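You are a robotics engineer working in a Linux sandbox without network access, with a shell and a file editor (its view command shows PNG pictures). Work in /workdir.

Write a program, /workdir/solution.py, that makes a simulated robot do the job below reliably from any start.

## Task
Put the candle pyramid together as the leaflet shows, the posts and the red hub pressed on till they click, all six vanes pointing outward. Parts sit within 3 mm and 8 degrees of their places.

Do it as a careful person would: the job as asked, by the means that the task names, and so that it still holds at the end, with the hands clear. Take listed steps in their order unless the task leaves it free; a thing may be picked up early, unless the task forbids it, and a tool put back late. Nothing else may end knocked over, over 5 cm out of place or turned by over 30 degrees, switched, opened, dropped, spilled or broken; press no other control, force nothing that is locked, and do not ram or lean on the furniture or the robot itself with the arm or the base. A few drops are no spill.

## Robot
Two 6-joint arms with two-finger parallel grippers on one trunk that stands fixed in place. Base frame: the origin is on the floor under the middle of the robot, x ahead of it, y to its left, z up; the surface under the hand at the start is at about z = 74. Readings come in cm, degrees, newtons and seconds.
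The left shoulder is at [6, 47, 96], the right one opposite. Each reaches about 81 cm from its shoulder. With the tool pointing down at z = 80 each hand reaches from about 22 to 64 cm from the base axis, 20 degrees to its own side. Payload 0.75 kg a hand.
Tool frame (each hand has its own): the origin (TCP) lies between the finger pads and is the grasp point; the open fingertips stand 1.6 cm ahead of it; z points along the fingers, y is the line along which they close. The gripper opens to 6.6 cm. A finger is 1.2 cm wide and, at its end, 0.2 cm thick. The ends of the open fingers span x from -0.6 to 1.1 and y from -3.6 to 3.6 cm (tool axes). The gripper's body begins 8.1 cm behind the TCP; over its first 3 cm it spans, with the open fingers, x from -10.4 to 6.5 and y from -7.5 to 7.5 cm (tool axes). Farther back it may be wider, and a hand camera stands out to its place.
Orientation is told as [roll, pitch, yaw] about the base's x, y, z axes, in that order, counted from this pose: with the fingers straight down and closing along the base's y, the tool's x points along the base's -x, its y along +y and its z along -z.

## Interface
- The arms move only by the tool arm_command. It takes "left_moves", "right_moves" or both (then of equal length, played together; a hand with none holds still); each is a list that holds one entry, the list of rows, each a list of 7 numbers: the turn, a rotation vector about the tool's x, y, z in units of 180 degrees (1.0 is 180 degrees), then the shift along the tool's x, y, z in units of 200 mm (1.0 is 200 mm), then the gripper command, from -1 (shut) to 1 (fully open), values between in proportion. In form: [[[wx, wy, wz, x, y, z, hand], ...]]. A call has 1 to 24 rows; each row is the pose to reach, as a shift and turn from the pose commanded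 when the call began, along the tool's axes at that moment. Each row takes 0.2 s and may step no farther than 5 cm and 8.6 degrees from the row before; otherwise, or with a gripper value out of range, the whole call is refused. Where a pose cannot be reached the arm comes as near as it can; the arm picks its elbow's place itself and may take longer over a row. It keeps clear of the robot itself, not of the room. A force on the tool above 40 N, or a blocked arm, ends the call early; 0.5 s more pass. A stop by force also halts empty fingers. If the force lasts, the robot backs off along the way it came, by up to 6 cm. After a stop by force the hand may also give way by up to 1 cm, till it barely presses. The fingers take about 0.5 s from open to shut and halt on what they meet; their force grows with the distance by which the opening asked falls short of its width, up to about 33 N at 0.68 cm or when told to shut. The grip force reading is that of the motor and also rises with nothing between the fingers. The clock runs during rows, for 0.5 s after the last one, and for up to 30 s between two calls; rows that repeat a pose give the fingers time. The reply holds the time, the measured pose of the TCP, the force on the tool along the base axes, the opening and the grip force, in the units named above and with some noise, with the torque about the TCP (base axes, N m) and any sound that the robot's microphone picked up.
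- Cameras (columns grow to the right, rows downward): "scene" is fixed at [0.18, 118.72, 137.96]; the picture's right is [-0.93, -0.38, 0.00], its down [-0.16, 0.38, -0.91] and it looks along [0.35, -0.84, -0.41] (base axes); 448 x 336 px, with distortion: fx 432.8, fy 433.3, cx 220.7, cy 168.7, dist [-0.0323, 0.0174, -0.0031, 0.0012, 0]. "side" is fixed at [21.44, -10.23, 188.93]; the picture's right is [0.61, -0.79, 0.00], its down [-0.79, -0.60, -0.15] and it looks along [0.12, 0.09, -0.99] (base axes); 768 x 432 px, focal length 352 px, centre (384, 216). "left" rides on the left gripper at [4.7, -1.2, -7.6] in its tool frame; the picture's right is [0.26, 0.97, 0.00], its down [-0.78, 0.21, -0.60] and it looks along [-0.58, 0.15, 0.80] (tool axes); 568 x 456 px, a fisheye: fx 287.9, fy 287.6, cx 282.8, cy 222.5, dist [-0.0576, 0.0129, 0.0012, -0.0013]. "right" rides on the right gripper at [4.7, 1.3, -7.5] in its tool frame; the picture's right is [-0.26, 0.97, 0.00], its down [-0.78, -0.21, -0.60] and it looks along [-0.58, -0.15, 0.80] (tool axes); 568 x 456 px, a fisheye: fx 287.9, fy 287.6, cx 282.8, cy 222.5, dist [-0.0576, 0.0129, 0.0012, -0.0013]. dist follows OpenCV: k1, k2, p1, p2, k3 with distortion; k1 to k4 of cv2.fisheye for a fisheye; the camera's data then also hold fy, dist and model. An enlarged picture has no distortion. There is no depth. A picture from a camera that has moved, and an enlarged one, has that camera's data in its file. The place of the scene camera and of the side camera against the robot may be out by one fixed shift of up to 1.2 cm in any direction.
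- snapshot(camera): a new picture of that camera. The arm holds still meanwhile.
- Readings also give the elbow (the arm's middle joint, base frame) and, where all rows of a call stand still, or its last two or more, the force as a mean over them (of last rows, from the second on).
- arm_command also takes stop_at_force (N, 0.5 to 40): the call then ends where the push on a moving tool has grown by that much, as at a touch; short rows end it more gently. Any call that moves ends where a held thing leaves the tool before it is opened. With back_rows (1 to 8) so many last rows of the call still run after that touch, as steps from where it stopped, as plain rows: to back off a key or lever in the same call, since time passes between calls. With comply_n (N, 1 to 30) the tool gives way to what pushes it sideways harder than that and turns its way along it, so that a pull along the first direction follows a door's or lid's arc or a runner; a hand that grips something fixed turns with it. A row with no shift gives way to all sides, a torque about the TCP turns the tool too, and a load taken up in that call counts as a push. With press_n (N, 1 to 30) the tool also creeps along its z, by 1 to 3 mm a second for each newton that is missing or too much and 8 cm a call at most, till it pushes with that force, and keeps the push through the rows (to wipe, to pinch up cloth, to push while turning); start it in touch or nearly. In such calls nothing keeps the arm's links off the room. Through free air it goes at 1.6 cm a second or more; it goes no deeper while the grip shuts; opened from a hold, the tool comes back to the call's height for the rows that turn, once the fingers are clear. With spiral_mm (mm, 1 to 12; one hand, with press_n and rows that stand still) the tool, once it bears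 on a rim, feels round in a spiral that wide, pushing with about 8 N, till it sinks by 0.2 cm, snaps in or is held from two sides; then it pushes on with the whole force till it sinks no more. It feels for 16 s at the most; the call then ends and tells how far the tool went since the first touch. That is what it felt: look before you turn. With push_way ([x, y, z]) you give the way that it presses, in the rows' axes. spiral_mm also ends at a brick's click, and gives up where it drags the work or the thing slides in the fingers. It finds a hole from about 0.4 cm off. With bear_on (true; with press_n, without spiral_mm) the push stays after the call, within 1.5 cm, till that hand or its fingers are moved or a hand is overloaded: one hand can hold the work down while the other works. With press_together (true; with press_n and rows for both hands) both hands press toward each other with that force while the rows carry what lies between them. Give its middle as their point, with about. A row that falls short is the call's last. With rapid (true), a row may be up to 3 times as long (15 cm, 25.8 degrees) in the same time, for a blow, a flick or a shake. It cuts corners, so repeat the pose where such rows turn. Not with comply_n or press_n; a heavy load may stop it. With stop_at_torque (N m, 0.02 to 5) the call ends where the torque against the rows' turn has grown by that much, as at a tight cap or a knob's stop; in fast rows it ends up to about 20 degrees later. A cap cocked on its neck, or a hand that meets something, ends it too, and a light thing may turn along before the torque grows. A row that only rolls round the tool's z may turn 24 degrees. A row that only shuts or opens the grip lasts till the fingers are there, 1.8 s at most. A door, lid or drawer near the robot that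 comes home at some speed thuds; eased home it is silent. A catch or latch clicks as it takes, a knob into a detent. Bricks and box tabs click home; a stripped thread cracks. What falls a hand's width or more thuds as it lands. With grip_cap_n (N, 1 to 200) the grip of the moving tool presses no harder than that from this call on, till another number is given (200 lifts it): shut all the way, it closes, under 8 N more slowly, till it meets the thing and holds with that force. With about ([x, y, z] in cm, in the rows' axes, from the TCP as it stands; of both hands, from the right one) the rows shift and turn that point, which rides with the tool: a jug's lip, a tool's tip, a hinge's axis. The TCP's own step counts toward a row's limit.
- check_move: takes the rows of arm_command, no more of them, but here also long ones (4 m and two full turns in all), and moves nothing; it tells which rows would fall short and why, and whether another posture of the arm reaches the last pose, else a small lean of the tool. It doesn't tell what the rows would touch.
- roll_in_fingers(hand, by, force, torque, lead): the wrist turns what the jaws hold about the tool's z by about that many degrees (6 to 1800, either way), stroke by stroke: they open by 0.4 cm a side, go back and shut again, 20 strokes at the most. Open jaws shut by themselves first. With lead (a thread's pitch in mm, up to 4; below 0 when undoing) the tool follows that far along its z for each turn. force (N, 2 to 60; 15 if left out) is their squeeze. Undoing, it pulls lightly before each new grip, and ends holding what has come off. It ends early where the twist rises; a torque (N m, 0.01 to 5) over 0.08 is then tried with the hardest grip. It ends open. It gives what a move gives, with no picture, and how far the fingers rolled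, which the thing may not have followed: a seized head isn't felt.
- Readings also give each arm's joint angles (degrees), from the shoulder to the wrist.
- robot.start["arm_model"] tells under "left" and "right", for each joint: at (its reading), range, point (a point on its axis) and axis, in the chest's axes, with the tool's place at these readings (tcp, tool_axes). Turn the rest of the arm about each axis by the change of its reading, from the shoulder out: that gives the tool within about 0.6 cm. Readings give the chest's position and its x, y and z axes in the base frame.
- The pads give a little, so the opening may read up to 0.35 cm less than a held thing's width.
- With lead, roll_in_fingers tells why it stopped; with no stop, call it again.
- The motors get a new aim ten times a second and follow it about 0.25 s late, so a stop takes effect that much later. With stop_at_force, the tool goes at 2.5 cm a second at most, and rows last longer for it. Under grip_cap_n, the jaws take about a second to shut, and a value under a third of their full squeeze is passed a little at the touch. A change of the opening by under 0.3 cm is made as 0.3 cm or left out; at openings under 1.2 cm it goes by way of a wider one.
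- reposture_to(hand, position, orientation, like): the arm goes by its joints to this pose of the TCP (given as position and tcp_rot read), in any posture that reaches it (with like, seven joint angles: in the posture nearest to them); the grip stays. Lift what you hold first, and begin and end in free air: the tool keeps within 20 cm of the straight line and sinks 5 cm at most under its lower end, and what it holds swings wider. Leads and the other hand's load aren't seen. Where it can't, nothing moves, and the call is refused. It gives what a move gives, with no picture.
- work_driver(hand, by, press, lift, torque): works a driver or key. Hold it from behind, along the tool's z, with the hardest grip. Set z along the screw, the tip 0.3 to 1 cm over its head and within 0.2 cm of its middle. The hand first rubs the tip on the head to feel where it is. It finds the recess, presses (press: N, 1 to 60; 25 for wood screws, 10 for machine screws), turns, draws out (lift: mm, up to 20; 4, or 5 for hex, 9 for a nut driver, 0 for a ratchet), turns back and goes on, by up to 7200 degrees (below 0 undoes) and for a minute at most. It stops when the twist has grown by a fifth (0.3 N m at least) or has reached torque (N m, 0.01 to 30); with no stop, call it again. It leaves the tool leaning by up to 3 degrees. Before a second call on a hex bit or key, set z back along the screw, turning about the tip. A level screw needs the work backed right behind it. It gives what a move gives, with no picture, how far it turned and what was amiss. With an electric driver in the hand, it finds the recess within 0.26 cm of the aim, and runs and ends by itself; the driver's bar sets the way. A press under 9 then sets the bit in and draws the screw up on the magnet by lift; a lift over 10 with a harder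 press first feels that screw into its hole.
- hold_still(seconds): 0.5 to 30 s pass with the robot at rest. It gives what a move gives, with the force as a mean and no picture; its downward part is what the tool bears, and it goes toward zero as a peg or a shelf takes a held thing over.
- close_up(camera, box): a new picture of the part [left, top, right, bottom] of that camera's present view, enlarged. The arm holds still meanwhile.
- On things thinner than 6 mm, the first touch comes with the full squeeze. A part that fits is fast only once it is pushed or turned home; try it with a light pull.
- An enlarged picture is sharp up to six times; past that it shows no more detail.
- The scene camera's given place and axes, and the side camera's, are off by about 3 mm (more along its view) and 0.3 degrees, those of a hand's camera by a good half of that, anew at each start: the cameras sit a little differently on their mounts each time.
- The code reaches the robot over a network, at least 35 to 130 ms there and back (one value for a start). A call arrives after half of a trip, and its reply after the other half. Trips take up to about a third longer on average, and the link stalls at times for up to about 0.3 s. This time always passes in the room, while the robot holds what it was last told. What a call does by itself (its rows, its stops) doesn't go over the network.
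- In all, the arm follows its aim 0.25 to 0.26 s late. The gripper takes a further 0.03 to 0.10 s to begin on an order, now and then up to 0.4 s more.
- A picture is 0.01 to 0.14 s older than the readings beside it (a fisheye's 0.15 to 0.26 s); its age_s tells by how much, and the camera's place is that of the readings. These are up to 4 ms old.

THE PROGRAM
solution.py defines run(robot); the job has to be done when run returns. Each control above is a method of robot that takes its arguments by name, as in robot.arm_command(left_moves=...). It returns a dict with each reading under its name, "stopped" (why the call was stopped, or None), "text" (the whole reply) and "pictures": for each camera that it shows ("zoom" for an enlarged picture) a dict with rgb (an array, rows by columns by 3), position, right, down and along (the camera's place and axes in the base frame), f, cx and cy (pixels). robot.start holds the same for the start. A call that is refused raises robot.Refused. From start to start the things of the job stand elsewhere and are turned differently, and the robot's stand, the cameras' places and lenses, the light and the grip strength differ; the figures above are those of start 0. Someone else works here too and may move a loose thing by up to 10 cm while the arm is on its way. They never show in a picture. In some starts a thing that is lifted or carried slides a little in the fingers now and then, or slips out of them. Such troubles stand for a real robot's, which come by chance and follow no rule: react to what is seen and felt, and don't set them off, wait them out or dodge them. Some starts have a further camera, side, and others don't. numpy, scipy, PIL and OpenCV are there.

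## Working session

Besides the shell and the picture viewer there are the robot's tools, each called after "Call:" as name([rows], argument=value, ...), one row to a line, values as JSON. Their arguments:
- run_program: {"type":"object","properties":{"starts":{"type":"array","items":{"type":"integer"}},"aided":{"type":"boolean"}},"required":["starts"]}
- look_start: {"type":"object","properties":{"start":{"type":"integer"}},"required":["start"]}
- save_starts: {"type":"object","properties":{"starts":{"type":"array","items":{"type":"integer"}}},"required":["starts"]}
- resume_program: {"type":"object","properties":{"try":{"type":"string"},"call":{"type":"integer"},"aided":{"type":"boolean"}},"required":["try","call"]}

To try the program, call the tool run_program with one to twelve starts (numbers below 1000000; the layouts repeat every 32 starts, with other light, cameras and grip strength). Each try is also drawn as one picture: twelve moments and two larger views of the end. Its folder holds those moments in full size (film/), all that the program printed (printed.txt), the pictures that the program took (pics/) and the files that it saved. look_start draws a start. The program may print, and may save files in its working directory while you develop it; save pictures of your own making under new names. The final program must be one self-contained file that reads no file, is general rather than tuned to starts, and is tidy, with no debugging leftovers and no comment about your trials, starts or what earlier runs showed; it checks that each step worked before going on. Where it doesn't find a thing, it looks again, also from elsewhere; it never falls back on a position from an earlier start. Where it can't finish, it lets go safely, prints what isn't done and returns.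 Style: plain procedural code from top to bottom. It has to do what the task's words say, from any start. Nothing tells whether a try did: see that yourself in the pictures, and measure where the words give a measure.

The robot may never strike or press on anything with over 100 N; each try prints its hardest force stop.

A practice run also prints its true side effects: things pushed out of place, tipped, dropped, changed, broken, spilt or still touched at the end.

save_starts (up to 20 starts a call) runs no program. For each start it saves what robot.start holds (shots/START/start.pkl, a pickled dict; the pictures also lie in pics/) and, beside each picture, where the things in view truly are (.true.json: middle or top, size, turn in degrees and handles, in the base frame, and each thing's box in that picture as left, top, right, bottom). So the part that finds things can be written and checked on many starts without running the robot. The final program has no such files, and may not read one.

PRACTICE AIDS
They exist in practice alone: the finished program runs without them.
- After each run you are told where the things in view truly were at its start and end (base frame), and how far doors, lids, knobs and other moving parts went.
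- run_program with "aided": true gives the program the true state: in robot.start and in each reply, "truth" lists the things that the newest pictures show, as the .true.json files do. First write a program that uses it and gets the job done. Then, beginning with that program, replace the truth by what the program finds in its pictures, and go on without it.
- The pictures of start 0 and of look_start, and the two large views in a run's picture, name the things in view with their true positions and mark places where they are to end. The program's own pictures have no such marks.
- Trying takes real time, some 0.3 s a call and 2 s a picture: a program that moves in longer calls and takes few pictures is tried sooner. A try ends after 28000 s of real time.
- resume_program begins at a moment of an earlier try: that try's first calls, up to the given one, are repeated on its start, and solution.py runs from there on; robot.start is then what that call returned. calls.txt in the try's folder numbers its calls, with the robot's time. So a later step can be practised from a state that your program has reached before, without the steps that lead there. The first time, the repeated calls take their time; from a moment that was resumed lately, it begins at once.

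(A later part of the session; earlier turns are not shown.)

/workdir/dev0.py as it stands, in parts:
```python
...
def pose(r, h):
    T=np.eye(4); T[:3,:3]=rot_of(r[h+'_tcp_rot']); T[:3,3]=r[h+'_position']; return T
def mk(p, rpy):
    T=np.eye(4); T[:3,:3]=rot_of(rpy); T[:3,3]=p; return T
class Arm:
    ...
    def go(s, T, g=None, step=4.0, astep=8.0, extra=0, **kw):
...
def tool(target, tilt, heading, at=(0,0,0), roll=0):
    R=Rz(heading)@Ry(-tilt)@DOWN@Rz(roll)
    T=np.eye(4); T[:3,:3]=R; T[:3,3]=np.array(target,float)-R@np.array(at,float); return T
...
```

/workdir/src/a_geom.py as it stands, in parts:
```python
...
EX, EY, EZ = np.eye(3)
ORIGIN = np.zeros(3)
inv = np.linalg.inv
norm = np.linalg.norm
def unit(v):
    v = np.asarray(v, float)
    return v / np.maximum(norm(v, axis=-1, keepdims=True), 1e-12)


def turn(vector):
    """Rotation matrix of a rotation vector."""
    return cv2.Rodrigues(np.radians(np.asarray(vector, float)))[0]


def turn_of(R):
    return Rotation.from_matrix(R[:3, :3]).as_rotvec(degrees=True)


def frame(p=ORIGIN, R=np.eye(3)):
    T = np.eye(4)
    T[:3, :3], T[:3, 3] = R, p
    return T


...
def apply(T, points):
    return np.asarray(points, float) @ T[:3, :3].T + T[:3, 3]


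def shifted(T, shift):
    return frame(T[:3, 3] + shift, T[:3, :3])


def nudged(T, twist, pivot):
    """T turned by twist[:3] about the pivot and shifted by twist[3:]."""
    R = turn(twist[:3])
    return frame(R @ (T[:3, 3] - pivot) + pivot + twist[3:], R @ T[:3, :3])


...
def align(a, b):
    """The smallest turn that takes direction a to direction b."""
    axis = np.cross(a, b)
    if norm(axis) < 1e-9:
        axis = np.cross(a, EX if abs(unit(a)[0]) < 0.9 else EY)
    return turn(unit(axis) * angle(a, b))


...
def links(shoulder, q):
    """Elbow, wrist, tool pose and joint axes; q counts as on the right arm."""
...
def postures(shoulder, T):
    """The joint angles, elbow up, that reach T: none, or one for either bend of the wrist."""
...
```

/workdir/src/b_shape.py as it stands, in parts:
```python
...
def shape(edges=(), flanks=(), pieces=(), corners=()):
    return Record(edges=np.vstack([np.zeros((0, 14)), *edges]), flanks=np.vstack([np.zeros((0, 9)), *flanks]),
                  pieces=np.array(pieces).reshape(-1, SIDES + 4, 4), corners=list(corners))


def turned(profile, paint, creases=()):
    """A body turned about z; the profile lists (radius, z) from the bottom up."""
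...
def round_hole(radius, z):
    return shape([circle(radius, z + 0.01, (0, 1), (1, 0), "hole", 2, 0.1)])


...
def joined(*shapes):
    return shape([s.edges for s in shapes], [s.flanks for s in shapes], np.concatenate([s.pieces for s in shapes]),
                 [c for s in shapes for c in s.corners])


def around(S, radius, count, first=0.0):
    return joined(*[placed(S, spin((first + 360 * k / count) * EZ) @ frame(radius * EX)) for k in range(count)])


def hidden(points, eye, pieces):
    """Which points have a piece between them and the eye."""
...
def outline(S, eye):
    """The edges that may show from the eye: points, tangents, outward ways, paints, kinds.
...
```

View /workdir/v/a.png

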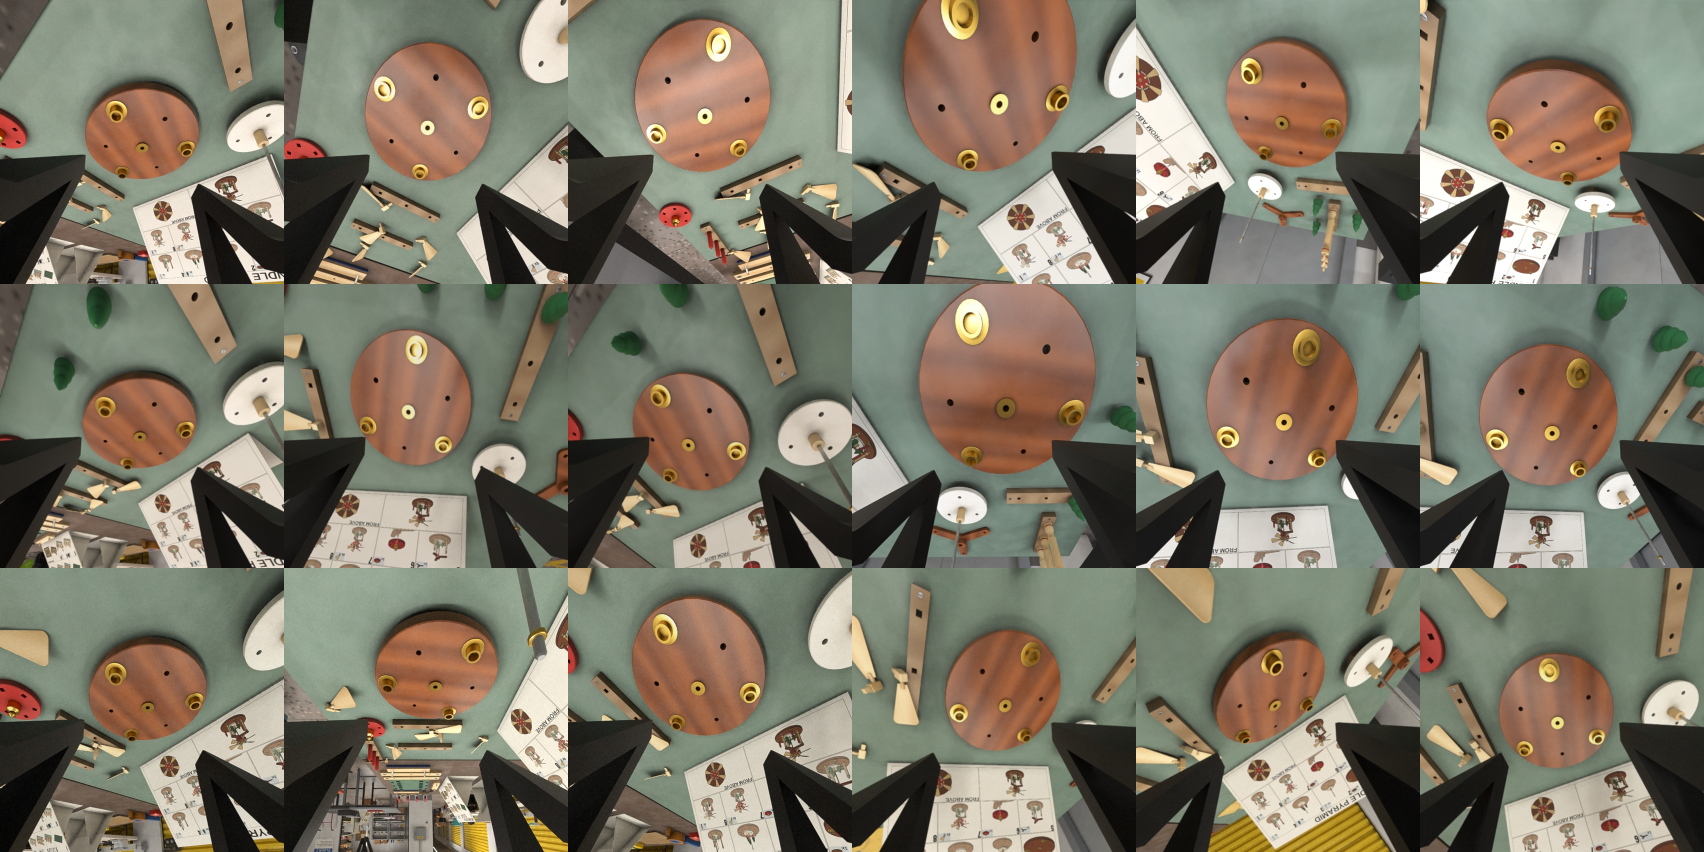

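```bash
cd /workdir; cat > src/a2_paint.py <<'E'


# ------------------------------------------------------------------ paints
# Ranges of log(red / green), log(blue / green) and brightness.

PAINT_RANGES = {
    "wood": ((0.06, 0.30), (-0.75, -0.22), (35, 999)),
    "brown": ((0.22, 0.85), (-0.75, -0.08), (15, 999)),
    "brass": ((-0.03, 0.65), (-3.0, -0.33), (25, 999)),
    "red": ((0.62, 3.0), (-0.45, 0.25), (15, 999)),
    "green": ((-2.0, -0.42), (-1.2, -0.28), (10, 999)),
    "white": ((-0.04, 0.13), (-0.2, 0.06), (70, 999)),
    "steel": ((-0.12, 0.15), (-0.2, 0.15), (25, 999)),
    "hole": ((-9, 9), (-9, 9), (-99, 60)),
}
PAINTS = list(PAINT_RANGES)
PAINT_TABLE = np.array(list(PAINT_RANGES.values()), np.float32)


def tones(rgb):
    logs = np.log(rgb + np.float32(4))
    return np.stack([logs[..., 0] - logs[..., 1], logs[..., 2] - logs[..., 1], rgb.max(-1)], -1)


def likeness(tone, ranges):
    """How well the tones fit the ranges, from 0 to 1."""
    inside = np.minimum(tone - ranges[..., 0], ranges[..., 1] - tone) / np.float32([0.08, 0.1, 30]) + 0.5
    return np.clip(inside.min(-1), 0, 1)
E
cat > src/c_fit.py <<'E'


# ------------------------------------------------------- fitting to pictures

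def view_of(picture, pose):
    rgb = picture["rgb"].astype(np.float32)
    return Record(pose=pose, f=picture["f"], centre=np.array([picture["cx"], picture["cy"]]),
                  size=np.array(rgb.shape[1::-1]), rgb=cv2.GaussianBlur(rgb, (0, 0), 0.8),
                  blind=np.zeros(rgb.shape[:2], np.uint8), maps={})


def project(view, points):
    local = (points - view.pose[:3, 3]) @ view.pose[:3, :3]
    return view.f * local[..., :2] / np.maximum(local[..., 2:], 0.5) + view.centre


def rays(view, pixels):
    flat = (np.asarray(pixels, float) - view.centre) / view.f
    return unit(np.concatenate([flat, np.ones(flat.shape[:-1] + (1,))], -1) @ view.pose[:3, :3].T)


def on_level(view, pixels, z):
    way = rays(view, pixels)
    return view.pose[:3, 3] + way * (z - view.pose[2, 3]) / np.minimum(way[..., 2:], -0.05)


def in_sight(view, pixels, margin=4):
    inside = np.all((pixels > margin) & (pixels < view.size - 1 - margin), -1)
    spots = np.clip(pixels, 0, view.size - 1).astype(int)
    return inside & (view.blind[spots[..., 1], spots[..., 0]] == 0)


def paint_map(view, paint):
    """The likeness to a paint at half size."""
    if "tones" not in view.maps:
        view.maps["tones"] = tones(cv2.resize(view.rgb, None, fx=0.5, fy=0.5, interpolation=cv2.INTER_AREA))
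    if paint not in view.maps:
        view.maps[paint] = likeness(view.maps["tones"], PAINT_TABLE[PAINTS.index(paint)])
    return view.maps[paint]


def seen_edges(view, S, T, others=(), most=700):
    """The edge samples of a shape that show in a view, in the shape's frame and in pixels."""
    eye = apply(inv(T), view.pose[:3, 3])
    rows = outline(S, eye)
    index = np.arange(len(rows))
    index = index[in_sight(view, project(view, apply(T, rows[:, :3])))]
    index = index[np.linspace(0, len(index) - 1, min(most, len(index))).astype(int)]
    index = index[~hidden(rows[index, :3] + 0.02 * rows[index, 6:9], eye, S.pieces)]
    if len(others):
        index = index[~hidden(apply(T, rows[index, :3]), view.pose[:3, 3], others)]
    rows = rows[index]
    pixels = project(view, apply(T, rows[:, :3]))
    along, out = (project(view, apply(T, rows[:, :3] + 0.01 * rows[:, k:k + 3])) - pixels for k in (3, 6))
    normals = unit(along[:, ::-1] * [1, -1])
    normals *= np.where((normals * out).sum(1, keepdims=True) < 0, -1, 1)
    return Record(points=rows[:, :3], pixels=pixels, normals=normals, paints=rows[:, 9].astype(int),
                  kinds=rows[:, 10].astype(int), index=index)


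def match_edges(view, E, reach):
    """For each sample the offset along its normal of the likeliest edge, and its strength."""
    offsets = np.arange(-reach - 4, reach + 5, dtype=np.float32)
    spots = E.pixels[:, None] + offsets[:, None] * E.normals[:, None]
    along = E.normals[:, None, ::-1] * [1, -1]
    colour = sum(cv2.remap(view.rgb, (spots + k * along).astype(np.float32), None, cv2.INTER_LINEAR,
                           borderMode=cv2.BORDER_REPLICATE) for k in (-1.5, 0, 1.5)) / 3
    level = np.sqrt(colour + 8)
    step = norm(level[:, 2:] - level[:, :-2], axis=2)
    like = likeness(tones(colour), PAINT_TABLE[E.paints][:, None])
    inner, outer = like[:, 1:-7], like[:, 7:-1]
    rises = level[:, 6:-2].sum(2) > level[:, 2:-6].sum(2)
    kinds = E.kinds[:, None]
    fitting = np.where(kinds == 0, (0.1 + 0.9 * inner) * (1 - 0.6 * outer),
                       np.where(kinds == 1, 0.1 + 0.6 * np.minimum(inner, outer), rises * (0.4 + 0.6 * inner)))
    before, here, after = step[:, 2:-4], step[:, 3:-3], step[:, 4:-2]
    strength = fitting * here ** 2 / (here ** 2 + 0.3) * (here >= before) * (here > after)
    strength *= in_sight(view, spots[:, 4:-4], 2)
    best = np.argmax(strength * np.exp(-0.7 * (offsets[4:-4] / reach) ** 2), 1)
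    pick = np.arange(len(best)), best
    bend = np.minimum(before[pick] - 2 * here[pick] + after[pick], -1e-6)
    return offsets[4:-4][best] + np.clip(0.5 * (before[pick] - after[pick]) / bend, -0.5, 0.5), strength[pick]


def slide(view, S, T, reach, others=()):
    """T shifted across the line of sight, by up to reach, to where the paints fit best."""
    E = seen_edges(view, S, T, others)
    keep = E.kinds != 1
    if keep.sum() < 10:
        return T
    middle = apply(T, E.points.mean(0))
    depth = (middle - view.pose[:3, 3]) @ view.pose[:3, 2]
    span = int(min(reach * view.f / depth / 2, 140)) + 1
    total = np.zeros((2 * span + 1, 2 * span + 1), np.float32)
    for paint in np.unique(E.paints[keep]):
        chosen = keep & (E.paints == paint)
        image = cv2.GaussianBlur(paint_map(view, PAINTS[paint]), (0, 0), 1.2)
        image = cv2.copyMakeBorder(image, *[span + 4] * 4, cv2.BORDER_REPLICATE)
        for sign in (-1, 1):
            for u, v in (E.pixels[chosen] / 2 + 2 * sign * E.normals[chosen] + 4.25).astype(int):
                total -= sign * image[v:v + 2 * span + 1, u:u + 2 * span + 1]
    grid = np.arange(-span, span + 1) / span
    total *= 1 - 0.12 * (grid ** 2 + grid[:, None] ** 2)
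    v, u = np.unravel_index(total.argmax(), total.shape)
    old = project(view, middle)
    R = align(rays(view, old), rays(view, old + 2 * np.array([u - span, v - span])))
    return shifted(T, R @ (middle - view.pose[:3, 3]) + view.pose[:3, 3] - middle)


def pixel_jacobian(view, points, normals, pivot):
    """How far the points move along their normals for a twist (degrees, cm) about the pivot."""
    local = (points - view.pose[:3, 3]) @ view.pose[:3, :3]
    across = np.hstack([normals, -(normals * local[:, :2]).sum(1, keepdims=True) / local[:, 2:]])
    way = view.f / local[:, 2:] * across @ view.pose[:3, :3].T
    return np.hstack([np.radians(np.cross(points - pivot, way)), way])


def fit(views, S, T, slack, expected=None, pivot=ORIGIN, reaches=(12, 8, 5, 3, 2), others=(), axes=np.eye(3)):
    """Fits a shape's pose to the views.

    The pose may differ from the expected one by about slack: three turns about the pivot (a point
    of the shape) and three shifts, along the given axes."""
    expected = T if expected is None else expected
    weights = np.kron(np.eye(2), axes.T) / np.array(slack, float)[:, None]
    prior = weights.T @ weights
    result = Record(pose=T, score=0.0, count=0, info=np.zeros((6, 6)), matches=[])
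    for reach in reaches:
        matches = []
        for view in views:
            E = seen_edges(view, S, T, others)
            if len(E.points) >= 8:
                offset, strength = match_edges(view, E, reach)
                matches.append((view, E, E.pixels + offset[:, None] * E.normals, strength))
        if not matches:
            return result
        strength = np.concatenate([m[3] for m in matches])
        for width in (0.8 * reach, 0.5 * reach, max(0.3 * reach, 0.8)):
            centre = apply(T, pivot)
            miss = np.concatenate([((goal - project(view, apply(T, E.points))) * E.normals).sum(1)
                                   for view, E, goal, _ in matches])
            J = np.vstack([pixel_jacobian(view, apply(T, E.points), E.normals, centre) for view, E, _, _ in matches])
            weight = strength / (1 + (miss / width) ** 2) ** 2 / (4 * width ** 2)
            info = J.T @ (J * weight[:, None])
            off = np.r_[turn_of(expected[:3, :3] @ T[:3, :3].T), apply(expected, pivot) - centre]
            T = nudged(T, np.linalg.solve(info + prior, J.T @ (weight * miss) + prior @ off), centre)
        agree = np.minimum(1.6 * strength, 1) * np.exp(-(miss / 2.0) ** 2)
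        result = Record(pose=T, score=agree.mean(), count=len(miss), info=info, matches=matches)
    return result
E
cat > build.py <<'E'
import glob,sys
def source(upto='zzz'):
    fs=sorted(glob.glob('/workdir/src/*.py'),key=lambda f:f.split('/')[-1].split('_')[0])
    return ''.join(open(f).read() for f in fs if f.split('/')[-1]<upto)
def load(upto='zzz'):
    import types
    m=types.ModuleType('S'); src=source(upto); open('/tmp/S_src.py','w').write(src)
    exec(compile(src,'/tmp/S_src.py','exec'),m.__dict__); sys.modules['S']=m; return m
if __name__=='__main__':
    src=source()
    for f in sys.argv[1:]: src+='\n\n'+open(f).read()
    open('/workdir/solution.py','w').write(src); print(len(src.splitlines()),'lines')
E
cat > devv.py <<'E'
import sys; sys.path.insert(0,'/workdir')
import build; S=build.load()
from S import *
import pickle,time
np.set_printoptions(precision=2,suppress=True,linewidth=170)
def campose(p):
    R=np.stack([p['right'],p['down'],p['along']],1); u,_,v=np.linalg.svd(R); return frame(p['position'],u@v)
def draw(view,items,scale=1):
    im=np.clip(view.rgb,0,255).astype(np.uint8)[:,:,::-1].copy()
    if scale!=1: im=cv2.resize(im,None,fx=scale,fy=scale,interpolation=cv2.INTER_CUBIC)
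    for it in items:
        E=seen_edges(view,it[0],it[1],most=2000)
        for p,k in zip(E.pixels,E.kinds):
            u,v=((p+0.5)*scale-0.5).round().astype(int); im[v,u]=it[2] if len(it)>2 else [(255,0,255),(255,255,0),(0,255,0)][k]
    return im
def grid(ims,cols,out='v/a.png',w=None):
    if w: ims=[cv2.resize(i,(w,int(i.shape[0]*w/i.shape[1])),interpolation=cv2.INTER_AREA) for i in ims]
    h=max(i.shape[0] for i in ims); ww=max(i.shape[1] for i in ims)
    ims=[cv2.copyMakeBorder(i,0,h-i.shape[0],0,ww-i.shape[1],cv2.BORDER_CONSTANT) for i in ims]
    while len(ims)%cols: ims.append(np.zeros_like(ims[0]))
    cv2.imwrite('/workdir/'+out,np.vstack([np.hstack(ims[i:i+cols]) for i in range(0,len(ims),cols)]))
def refine_params(make,p,free,items,rounds=2,reach=4,slack=(20,20,20,5,5,5),sig=0.3):
    """items: list of [views, T]; Gauss-Newton on shape parameters and poses together"""
    p=dict(p); p0=dict(p)
    for it in range(rounds):
        M=make(**p); Ms=[make(**{**p,k:p[k]+1e-4}) for k in free]
        H=np.diag([1/(sig*(30 if k.startswith('deg') else 1))**2 for k in free]); g=H@np.array([p0[k]-p[k] for k in free]); sc=[]
        for item in items:
            views,T=item[:2]; sl=item[2] if len(item)>2 else slack
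            r=fit(views,M,T,sl,reaches=(reach,reach,3)); item[1]=T=r.pose; sc.append(r.score)
            A=np.zeros((len(free)+6,)*2); b=np.zeros(len(free)+6)
            for view in views:
                E=seen_edges(view,M,T,most=3000); off,st=match_edges(view,E,reach); eye=apply(inv(T),view.pose[:3,3])
                J=pixel_jacobian(view,apply(T,E.points),E.normals,T[:3,3]); base=outline(M,eye); cols=[]
                for m in Ms:
                    o=outline(m,eye)
                    if len(o)!=len(base):
                        from scipy.spatial import cKDTree
                        d,i=cKDTree(o[:,:3]).query(E.points); P=np.where((d<2e-3)[:,None],o[i,:3],E.points)
                    else: P=o[E.index,:3]
                    cols.append(((project(view,apply(T,P))-E.pixels)*E.normals).sum(1)/1e-4)
                J=np.hstack([np.array(cols).T,J]); w=st/(1+(off/(reach/2))**2)**2/4
                A+=J.T@(J*w[:,None]); b+=J.T@(w*off)
            n=len(free); A[n:,n:]+=np.diag(1/np.array(sl,float)**2); K=A[:n,n:]@inv(A[n:,n:])
            H+=A[:n,:n]-K@A[n:,:n]; g+=b[:n]-K@b[n:]
        d=np.linalg.solve(H,g)
        for k,x in zip(free,d): p[k]+=x
    sd=np.sqrt(np.diag(inv(H)))
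    print('score %.2f min %.2f'%(np.mean(sc),min(sc)),' '.join('%s=%.3f(%.3f)'%(k,p[k],s) for k,s in zip(free,sd)))
    return p
E
cat > v/fitbase.py <<'E'
from devv import *
def mkbase(R=11,th=1.8,ch=0.1,hr=7.2,hs=0.36,cr=9.0,fr=1.65,fh=0.15,co=1.02,ci=0.75,cz=1.6,wr=1.2,wz=0.3,wh=0.36):
    cup=joined(turned([(fr,0),(fr,fh),(co,fh),(co,cz),(ci,cz)],'brass',(3,)),round_hole(ci,cz))
    return joined(turned([(0,-th),(R-ch,-th),(R,-th+ch),(R,-ch),(R-ch,0),(0,0)],'brown'),around(round_hole(hs,0),hr,3),around(cup,cr,3,60),turned([(wr,0),(wr,wz),(0,wz)],'brass'),round_hole(wh,wz))
if __name__=='__main__':
    M=mkbase(); items=[]; meta=[]
    t=time.time()
    for n in (463,418,525):
        B,log=pickle.load(open(f'v/log2_{n}.pkl','rb'))
        T0=frame([*B['centre'][:2],76.0],turn(B['yaw']*EZ))
        for _,h,z,r,Tc in log:
            v=view_of(z,campose(z)); T=slide(v,M,T0,4); f=fit([v],M,T,(5,5,5,2,2,2),reaches=(20,14,10,8,5,3,2))
            items.append([[v],f.pose]); meta.append((n,h,r,Tc,T0,f.score))
    print(time.time()-t, np.array([m[-1] for m in meta]))
    import inspect
    p={k:v.default for k,v in inspect.signature(mkbase).parameters.items()}
    for i in range(2): p=refine_params(mkbase,p,[k for k in p if k not in('R',)],items[::4],reach=5-i)
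    M=mkbase(**p); out=[]
    for it,m in zip(items,meta):
        f=fit(it[0],M,it[1],(5,5,5,2,2,2),reaches=(8,5,3,2,2)); it[1]=f.pose
        out.append((*m[:5],f.score,it[0][0].pose,f.pose,f.info))
    print(np.array([o[5] for o in out]))
    pickle.dump(out,open('v/basefits.pkl','wb'))
    grid([draw(items[i][0][0],[(M,items[i][1])],1.5) for i in (22,33)],2)
E
PYTHONPATH=. python3 v/fitbase.py
```

```text
Traceback (most recent call last):
  File "/workdir/v/fitbase.py", line 1, in <module>
    from devv import *
  File "/workdir/devv.py", line 2, in <module>
    import build; S=build.load()
                    ~~~~~~~~~~^^
  File "/workdir/build.py", line 8, in load
    exec(compile(src,'/tmp/S_src.py','exec'),m.__dict__); sys.modules['S']=m; return m
    ~~~~^^^^^^^^^^^^^^^^^^^^^^^^^^^^^^^^^^^^^^^^^^^^^^^^
  File "/tmp/S_src.py", line 7, in <module>
    import cv2
ModuleNotFoundError: No module named 'cv2'
```

View /workdir/v/a.png

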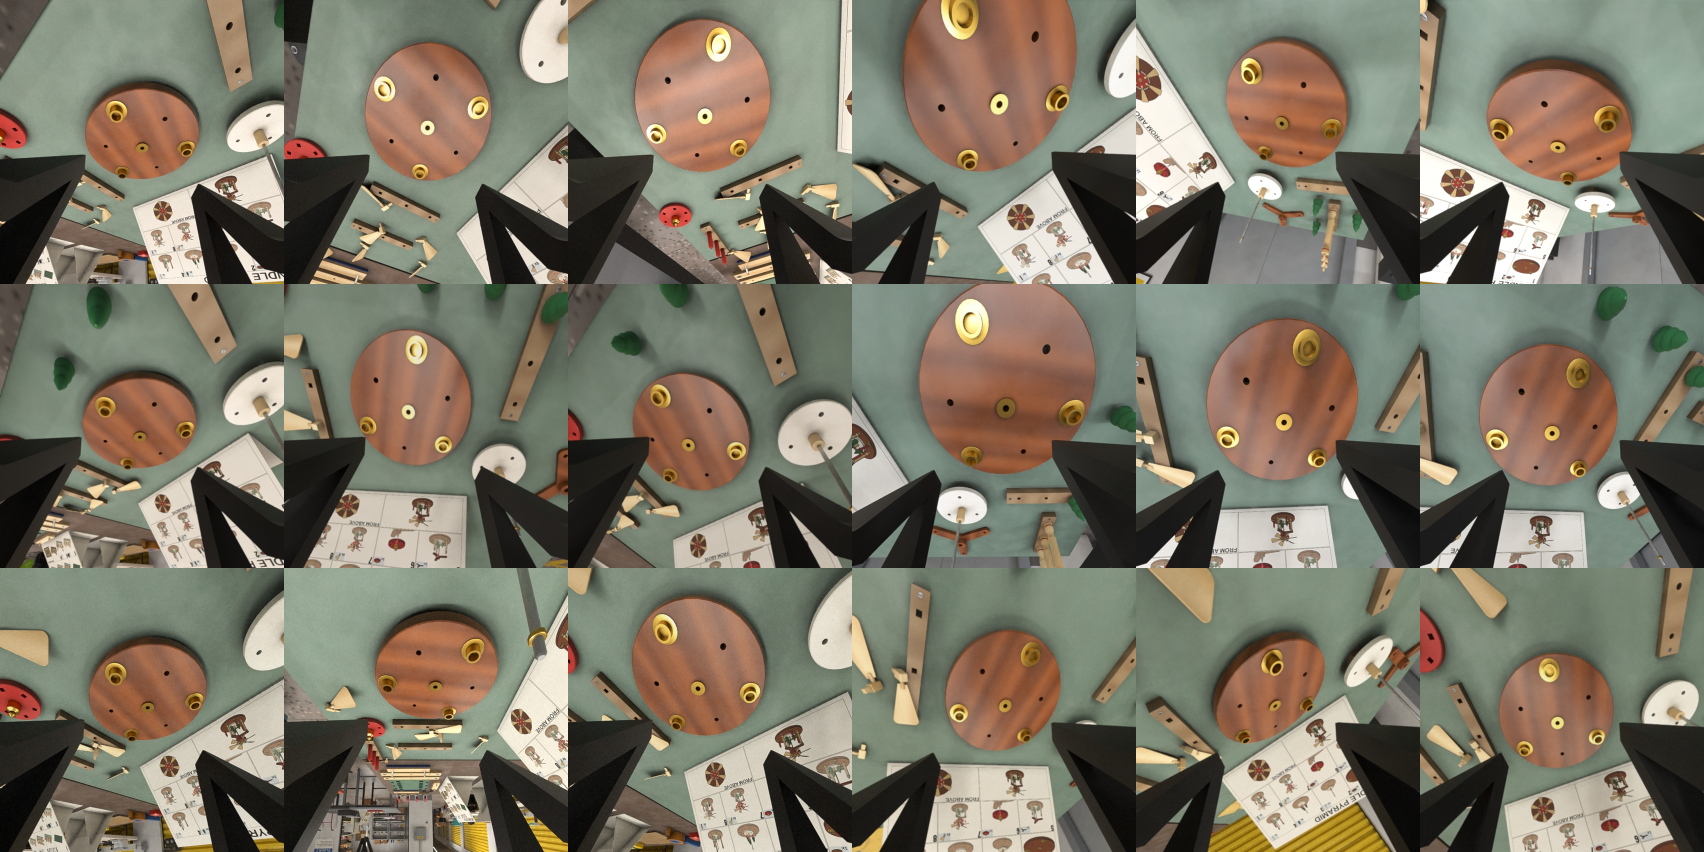

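```bash
cd /workdir; echo $PYTHONPATH; cat > py <<'E'
#!/bin/bash
cd /workdir; OMP_NUM_THREADS=1 OPENBLAS_NUM_THREADS=1 PYTHONPATH=$PYTHONPATH:/workdir:/workdir/v exec python3 "$@"
E
chmod +x py; time ./py v/fitbase.py
```

```text
12.532470703125 [0.71 0.69 0.61 0.69 0.67 0.64 0.66 0.61 0.65 0.61 0.64 0.71 0.68 0.63 0.64 0.65 0.57 0.61 0.6  0.65 0.64 0.6  0.65 0.68 0.62 0.62 0.69 0.64 0.65 0.57 0.62 0.64 0.63
 0.64 0.71 0.69 0.69 0.54 0.54 0.62 0.56 0.61 0.62 0.63 0.68 0.66 0.67 0.65 0.67 0.68 0.67 0.68 0.69 0.68 0.64 0.67 0.66 0.67 0.66 0.69 0.68 0.66 0.65 0.67 0.67 0.67
 0.54 0.61 0.64 0.6  0.61 0.62 0.54 0.68 0.68 0.66 0.67 0.65 0.71 0.68 0.55 0.63 0.65 0.67 0.64 0.68 0.7  0.62 0.71 0.67 0.7  0.64 0.65 0.68 0.68 0.64 0.66 0.68 0.68
 0.65 0.66 0.69 0.67 0.68 0.67 0.72 0.68 0.67 0.67 0.66 0.65 0.7  0.64 0.7  0.71 0.69 0.63 0.66 0.7  0.59 0.68 0.68 0.64 0.66 0.69 0.66 0.69 0.7  0.66 0.6  0.57 0.66]
score 0.75 min 0.63 th=1.827(0.026) ch=0.038(0.016) hr=7.249(0.006) hs=0.361(0.004) cr=8.872(0.006) fr=1.657(0.007) fh=0.239(0.024) co=1.055(0.005) ci=0.701(0.004) cz=1.518(0.010) wr=1.210(0.009) wz=0.409(0.017) wh=0.343(0.008)
score 0.78 min 0.67 th=1.820(0.025) ch=0.074(0.016) hr=7.235(0.006) hs=0.360(0.004) cr=8.843(0.006) fr=1.656(0.006) fh=0.221(0.024) co=1.066(0.004) ci=0.701(0.004) cz=1.511(0.010) wr=1.208(0.009) wz=0.409(0.017) wh=0.343(0.008)
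[0.82 0.77 0.69 0.8  0.73 0.71 0.73 0.7  0.72 0.67 0.75 0.84 0.79 0.8  0.74 0.73 0.71 0.68 0.71 0.82 0.73 0.73 0.83 0.82 0.8  0.76 0.82 0.78 0.81 0.75 0.81 0.8  0.79
 0.83 0.86 0.82 0.81 0.61 0.72 0.76 0.8  0.76 0.75 0.8  0.79 0.73 0.82 0.77 0.75 0.76 0.75 0.77 0.81 0.79 0.79 0.78 0.74 0.82 0.77 0.8  0.81 0.78 0.75 0.78 0.75 0.83
 0.69 0.77 0.82 0.78 0.74 0.8  0.68 0.86 0.78 0.78 0.76 0.8  0.86 0.75 0.67 0.76 0.8  0.82 0.76 0.79 0.85 0.76 0.82 0.78 0.84 0.8  0.81 0.82 0.81 0.8  0.8  0.79 0.8
 0.78 0.77 0.79 0.79 0.81 0.82 0.85 0.81 0.8  0.82 0.79 0.76 0.84 0.8  0.86 0.83 0.81 0.8  0.8  0.8  0.77 0.83 0.78 0.81 0.85 0.8  0.87 0.87 0.86 0.8  0.74 0.65 0.81]
real	0m22.896s
user	0m20.965s
sys	0m1.338s
```

```bash
cd /workdir; cat > v/kin1.py <<'E'
from devv import *
out=pickle.load(open('v/basefits.pkl','rb'))
def qof(r,h):
    q=np.array(r[h+'_joint angles'])[[0,1,3,4,5,6]]
    return q*[-1,1,1,-1,1,-1] if h=='left' else q
def tcp(r,h): return frame(r[h+'_position'],Rotation.from_euler('xyz',r[h+'_tcp_rot'],degrees=True).as_matrix()@DOWN)
data={}
for n,h,r,Tc,T0,sc,C,Tf,info in out:
    T0=T0.copy(); T0[2,3]=76.4
    Ct=T0@inv(Tf)@C
    data.setdefault((n,h),[]).append((qof(r,h),tcp(r,h),C,Ct,Tc,sc))
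pickle.dump(data,open('v/kindata.pkl','wb'))
for k in [(463,'left'),(418,'right')]:
    sh=np.array([6,47 if k[1]=='left' else -47,96.])
    print(k,'q | fk-read | cam in tool | true tcp - read (xyz), rot in tool axes')
    for q,T,C,Ct,Tc,sc in data[k][:12]:
        F=links(sh,q)[2]; X=inv(T)@C; Tt=Ct@inv(X)
        print(q.round(0),F[:3,3]-T[:3,3],X[:3,3],Tt[:3,3]-T[:3,3],turn_of(inv(T)@Tt),'%.2f'%sc)
E
./py v/kin1.py
```

```text
(463, 'left') q | fk-read | cam in tool | true tcp - read (xyz), rot in tool axes
[-60.  -4. 113.  18.  45. -16.] [-0.03  0.   -0.03] [ 4.68 -1.31 -7.56] [-0.3   0.7   0.01] [ 0.66  1.43 -2.67] 0.82
[-59.  26.  66.  18.  75. -17.] [ 0.    0.05 -0.01] [ 4.71 -1.29 -7.57] [-0.28  0.54  0.13] [ 1.41  1.81 -1.65] 0.77
[-46.  42.  36.  -3.  98.  47.] [-0.01  0.02  0.01] [ 4.65 -1.27 -7.56] [-0.02  0.39  0.67] [ 2.33 -0.43 -0.9 ] 0.69
[-38.   9.  89.  -5.  64.  43.] [-0.04  0.   -0.02] [ 4.63 -1.3  -7.53] [-0.3   0.63  0.41] [ 1.92 -0.73 -2.11] 0.80
[-49.  17.  72.   4.  75. -27.] [-0.03 -0.03  0.02] [ 4.72 -1.3  -7.55] [-0.24  0.32  0.55] [ 1.03  2.12 -1.74] 0.73
[-46.  43.  30.  -0. 102.  27.] [-0.02  0.   -0.04] [ 4.68 -1.32 -7.55] [-0.03  0.31  0.69] [ 2.33  0.49 -0.67] 0.71
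[-50.  40.  40.   4.  97.  26.] [-0.01  0.01  0.05] [ 4.67 -1.3  -7.59] [-0.07  0.38  0.56] [ 2.55  0.36 -0.89] 0.73
[-47.  26.  62.   0.  81. -50.] [-0.02  0.01 -0.05] [ 4.8  -1.34 -7.57] [-0.1   0.29  0.61] [ 0.34  2.41 -1.51] 0.70
[-48.  21.  72.   1.  77. -24.] [ 0.04  0.01 -0.01] [ 4.72 -1.31 -7.56] [-0.24  0.27  0.6 ] [ 1.2   1.97 -1.69] 0.72
[-42.  36.  45.  -4.  89.  88.] [-0.02 -0.02 -0.02] [ 4.65 -1.25 -7.53] [0.06 0.46 0.69] [ 1.32 -1.8  -1.15] 0.67
[-53.  24.  63.  10.  78. -50.] [ 0.02 -0.02 -0.06] [ 4.77 -1.34 -7.56] [-0.29  0.41  0.22] [ 0.32  2.04 -1.53] 0.75
[-64.   4. 103.  24.  52. -27.] [ 0.   -0.03  0.04] [ 4.69 -1.34 -7.57] [-0.25  0.75 -0.07] [ 0.53  1.83 -2.46] 0.84
(418, 'right') q | fk-read | cam in tool | true tcp - read (xyz), rot in tool axes
[ 45.  36.  59.   5.  80. -62.] [ 0.04 -0.05 -0.05] [ 4.74  1.19 -7.45] [-0.03 -0.24  0.08] [-0.31 -0.15  2.42] 0.69
[ 44.   7. 105.   8.  48. -41.] [-0.02  0.01 -0.02] [ 4.7   1.21 -7.49] [-0.09 -0.19  0.  ] [-0.29  0.18  2.39] 0.77
[54. 28. 65. -4. 83. 39.] [ 0.02 -0.04 -0.02] [ 4.66  1.22 -7.47] [-0.24 -0.12  0.06] [0.36 0.15 2.45] 0.82
[ 51.  22.  84.  -6.  64. -28.] [ 0.01  0.   -0.06] [ 4.7   1.21 -7.46] [-0.04 -0.24  0.03] [-0.26  0.17  2.39] 0.78
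[ 46.   3. 102.   6.  53. -21.] [ 0.01  0.01 -0.  ] [ 4.75  1.21 -7.46] [-0.13 -0.2   0.02] [-0.14  0.17  2.37] 0.74
[50. 24. 75.  1. 73. 22.] [-0.03  0.01  0.01] [ 4.69  1.22 -7.48] [-0.2  -0.14  0.05] [0.19 0.26 2.44] 0.80
[49. 40. 52.  1. 90. 40.] [-0.04  0.   -0.01] [ 4.64  1.24 -7.49] [-0.24 -0.18  0.08] [0.16 0.15 2.4 ] 0.68
[ 56.  -0. 119. -12.  34.  25.] [-0.01  0.01 -0.04] [ 4.71  1.17 -7.46] [-0.16 -0.13 -0.03] [0.33 0.26 2.41] 0.86
[ 51.   9.  87.  -4.  68. -19.] [-0.02  0.01 -0.06] [ 4.71  1.2  -7.49] [-0.14 -0.21  0.06] [-0.11  0.3   2.43] 0.78
[  26.   -6.  124.   44.   42. -103.] [0.03 0.03 0.  ] [ 4.77  1.22 -7.5 ] [-0.14 -0.06  0.07] [-0.22 -0.28  2.36] 0.78
[45. 30. 47.  1. 99. 10.] [-0.02  0.01 -0.06] [ 4.66  1.2  -7.45] [-0.34 -0.16  0.15] [0.23 0.18 2.4 ] 0.76
[49. 20. 79.  5. 72. 11.] [-0.02 -0.   -0.01] [ 4.68  1.18 -7.48] [-0.22 -0.14  0.05] [0.11 0.24 2.39] 0.80
```

```bash
cd /workdir; cat > v/kin2.py <<'E'
from devv import *
data=pickle.load(open('v/kindata.pkl','rb'))
def torques(sh,q):
    e,w,T,ax=links(sh,q); pts=[sh,sh,e,w,w,w]
    ms=[(0.8,(sh+e)/2,1),(0.7,(e+w)/2,2),(0.9,apply(T,[-1,0,-12]),5)]
    return np.array([sum(m*9.81*ax[j]@np.cross(c-pts[j],-EZ)/100 for m,c,k in ms if k>=j) for j in range(6)])
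for k,rows in data.items():
    sh=np.array([6,47 if k[1]=='left' else -47,96.])
    Xs=[inv(T)@C for q,T,C,*_ in rows]; X=frame(np.mean([x[:3,3] for x in Xs],0),Rotation.from_matrix([x[:3,:3] for x in Xs]).mean().as_matrix())
    rows=[r for r in rows if r[5]>0.68]
    qs=[min(postures(sh,C@inv(X)),key=lambda a:norm(a-q)) for q,T,C,*_ in rows]
    tq=[torques(sh,q) for q in qs]
    print(k,len(rows),'cam turn scatter',np.std([turn_of(inv(X)@x) for x in Xs],0))
    for mode in range(3):
        def res(x):
            o=[]
            for q,t,(_,T,C,Ct,Tc,sc) in zip(qs,tq,rows):
                dq=x[:6]+(x[12:18]*t if mode>0 else 0)+(x[22:28]*np.tanh(t/0.05) if mode>1 else 0)
                P=links(sh,q+dq)[2]@nudged(X,x[6:12],X[:3,3])
                c=np.array([int(k[0])/10,0,76.4]); c=apply(Ct,[0,-8,20])
                Ct2=nudged(Ct,np.r_[0,0,x[18],x[19:22]],c0)
                o+= [turn_of(P@inv(Ct2))/0.15,(apply(P@inv(Ct2),c0)-c0)/0.03]
            return np.r_[np.concatenate(o),x[:6]/3,x[6:9]/0.3,x[9:12]/0.2,x[12:18]/2,x[18]/0.5,x[19:21]/0.05,x[21]/0.3,x[22:]/0.5]
        c0=np.array({463:[46.3,4.2,76.4],418:[41.8,-5.5,76.4],525:[52.5,-8.3,76.4]}[k[0]])
        s=least_squares(res,np.zeros(28),loss='soft_l1'); r=s.fun[:6*len(rows)].reshape(-1,6)*([.15]*3+[.03]*3)
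        print('  ',mode,r.std(0),'off',s.x[:6],'cam',s.x[6:12],'flex',s.x[12:18] if mode else '','z',s.x[21].round(2),s.x[22:] if mode>1 else '')
E
./py v/kin2.py
```

```text
(463, 'left') 21 cam turn scatter [0.04 0.04 0.03]
   0 [0.29 0.21 0.04 0.03 0.02 0.08] off [ 1.21 -0.04  0.02 -2.35  1.07  0.07] cam [-0.02 -0.11  0.01  0.18 -0.1  -0.45] flex  z -0.07 
   1 [0.3  0.21 0.04 0.03 0.02 0.08] off [ 1.23  0.31 -1.12 -2.38  1.16  0.09] cam [-0.03 -0.13  0.01  0.19 -0.11 -0.48] flex [-0.   -0.03  0.26 -0.03 -0.42 -0.11] z -0.1 
   2 [0.3  0.21 0.04 0.03 0.02 0.08] off [ 1.23  0.3  -1.07 -2.38  1.17  0.09] cam [-0.03 -0.14  0.01  0.19 -0.11 -0.48] flex [-0.   -0.03  0.26 -0.07 -0.42 -0.01] z -0.1 [-0.    0.01 -0.03  0.01 -0.01 -0.01]
(463, 'right') 21 cam turn scatter [0.03 0.04 0.02]
   0 [0.08 0.07 0.05 0.02 0.03 0.03] off [-0.8  -0.32  0.41  2.77 -0.95 -1.64] cam [ 0.11 -0.31  0.    0.02 -0.1  -0.23] flex  z -0.04 
   1 [0.08 0.05 0.04 0.02 0.03 0.02] off [-0.83 -0.54  0.36  2.79 -0.87 -1.62] cam [ 0.1  -0.23  0.   -0.   -0.1  -0.42] flex [ 0.    0.01  0.03 -0.35 -0.25 -0.15] z 0.21 
   2 [0.08 0.06 0.04 0.02 0.03 0.02] off [-0.84 -0.54  0.35  2.79 -0.97 -1.63] cam [ 0.1  -0.23  0.    0.   -0.11 -0.42] flex [ 0.    0.02  0.03 -0.34 -0.29 -0.  ] z 0.22 [-0.   -0.01  0.01 -0.01  0.11 -0.02]
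(418, 'left') 22 cam turn scatter [0.03 0.05 0.04]
   0 [0.2  0.12 0.04 0.03 0.03 0.06] off [ 2.02 -0.01 -0.09 -3.24  3.28  2.55] cam [-0.14 -0.19  0.01  0.05  0.05 -0.3 ] flex  z 0.04 
   1 [0.22 0.13 0.04 0.04 0.03 0.05] off [ 1.94  0.7  -0.88 -3.24  3.35  2.53] cam [-0.15 -0.14  0.01  0.05  0.05 -0.31] flex [ 0.   -0.05  0.13 -0.25 -0.42  0.08] z -0.04 
   2 [0.21 0.13 0.04 0.04 0.03 0.04] off [ 1.95  0.62 -0.63 -3.23  3.11  2.51] cam [-0.15 -0.14  0.01  0.04  0.05 -0.35] flex [-0.   -0.05  0.08 -0.32 -0.56 -0.05] z 0.02 [ 0.    0.02 -0.02  0.01  0.29  0.01]
(418, 'right') 20 cam turn scatter [0.04 0.04 0.03]
   0 [0.12 0.16 0.04 0.02 0.02 0.05] off [-0.   -0.02 -0.12  0.05  0.52  2.01] cam [-0.02 -0.1   0.03  0.12 -0.06 -0.03] flex  z 0.01 
   1 [0.12 0.15 0.05 0.02 0.02 0.05] off [ 0.    0.07 -0.42  0.05  0.57  2.03] cam [-0.02 -0.08  0.03  0.13 -0.06 -0.12] flex [ 0.   -0.01  0.06 -0.28 -0.13 -0.17] z 0.1 
   2 [0.12 0.16 0.05 0.02 0.02 0.05] off [ 0.01  0.06 -0.39  0.04  0.64  2.04] cam [-0.02 -0.07  0.03  0.13 -0.06 -0.12] flex [-0.   -0.01  0.06 -0.36 -0.09  0.01] z 0.09 [ 0.    0.   -0.01  0.01 -0.09 -0.02]
(525, 'left') 22 cam turn scatter [0.04 0.04 0.03]
   0 [0.04 0.05 0.04 0.01 0.01 0.02] off [-0.42  0.21 -0.23  0.9   0.03 -0.2 ] cam [-0.07 -0.2   0.02 -0.13 -0.11 -0.06] flex  z -0.04 
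   1 [0.04 0.05 0.03 0.01 0.01 0.02] off [-0.43  0.32 -0.76  0.91  0.07 -0.2 ] cam [-0.06 -0.18  0.02 -0.13 -0.1  -0.1 ] flex [-0.   -0.01  0.12 -0.1  -0.15 -0.26] z -0.01 
   2 [0.04 0.05 0.03 0.01 0.01 0.02] off [-0.42  0.3  -0.71  0.91  0.07 -0.2 ] cam [-0.06 -0.18  0.02 -0.13 -0.1  -0.1 ] flex [-0.   -0.01  0.11 -0.12 -0.15 -0.02] z -0.01 [-0.    0.01 -0.02  0.01 -0.01 -0.02]
(525, 'right') 21 cam turn scatter [0.03 0.03 0.03]
   0 [0.07 0.09 0.03 0.03 0.02 0.03] off [ 0.18 -0.15  0.26 -0.36 -1.99  5.13] cam [ 0.01 -0.21  0.04  0.09 -0.04 -0.1 ] flex  z -0.07 
   1 [0.06 0.1  0.03 0.03 0.02 0.03] off [ 0.19 -0.19  0.2  -0.36 -1.96  5.14] cam [ 0.02 -0.18  0.04  0.09 -0.04 -0.18] flex [-0.    0.    0.01 -0.22 -0.14 -0.35] z 0.02 
   2 [0.06 0.09 0.03 0.02 0.02 0.03] off [ 0.21 -0.24  0.24 -0.34 -2.05  5.12] cam [ 0.03 -0.19  0.04  0.1  -0.04 -0.2 ] flex [ 0.    0.01  0.01 -0.11 -0.28  0.  ] z 0.05 [ 0.   -0.01  0.01 -0.02  0.13 -0.02]
```

```bash
cd /workdir; cat > solution.py <<'E'
import sys; sys.path.insert(0,'/workdir'); sys.path.insert(0,'/workdir/src')
from dev0 import *
import a_geom as G
import pickle
np.set_printoptions(precision=2,suppress=True,linewidth=170)
def run(robot):
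    A={'left':Arm(robot,'left'),'right':Arm(robot,'right')}
    L=A['left']; R=A['right']; log=[]
    R.go(mk([30,-50,108],[0,0,0]))
    def rep(tag,T,r=None):
        r=r or L.r; P=pose(r,'left'); print(tag,'t',r['time_s'],'err',(P[:3,3]-T[:3,3])*10,G.turn_of(P@np.linalg.inv(T)),'cmd',(L.cmd[:3,3]-T[:3,3])*10,'F',np.array(r['left_force']))
    T=tool([46,4,86],35,-45)
    L.go(G.shifted(T,[0,0,15])); L.go(T); rep('arr',T)
    for i in range(4): rep('hold',T,robot.hold_still(seconds=0.5*(i+1)))
    for i in range(7):
        P=pose(L.r if i else robot.hold_still(seconds=0.5),'left'); E=T@np.linalg.inv(P)
        L.go(E@L.cmd); rep('corr',T)
    for d in ([.1,0,0],)*5+([-.1,0,0],)*7+([0,0,-.1],)*7+([0,0,.1],)*7+([0,.1,0],)*5:
        L.go(G.shifted(L.cmd,d)); rep(str(d),T)
    L.go(G.shifted(T,[0,0,15]))
    L.go(tool([42,0,100],0,-50))
    last=dict(robot.start['pictures'])
    for hd,g in ((-50,1),(40,1),(40,-1),(-140,-0.5)):
        L.go(tool([42,0,100],0,hd),g=g,extra=4)
        R.go(tool([42,0,108],50,50,(-3,0,24)),extra=2)
        z=robot.close_up(camera='right',box=[134,10,434,310])['pictures']['zoom']; log.append(('grip','right',z,{'left':L.r,'right':R.r}))
        u,v=project(last['scene'],[42,0,108])[0]
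        z=robot.close_up(camera='scene',box=[int(u-60),int(v-55),int(u+60),int(v+55)])['pictures']['zoom']; log.append(('grip','scene',z,{'left':L.r,'right':R.r}))
        z=robot.close_up(camera='left',box=[134,70,434,370])['pictures']['zoom']; log.append(('grip','left',z,{'left':L.r,'right':R.r}))
    pickle.dump(log,open('/workdir/v/log3.pkl','wb'))
E
```

```text
(no output)
```

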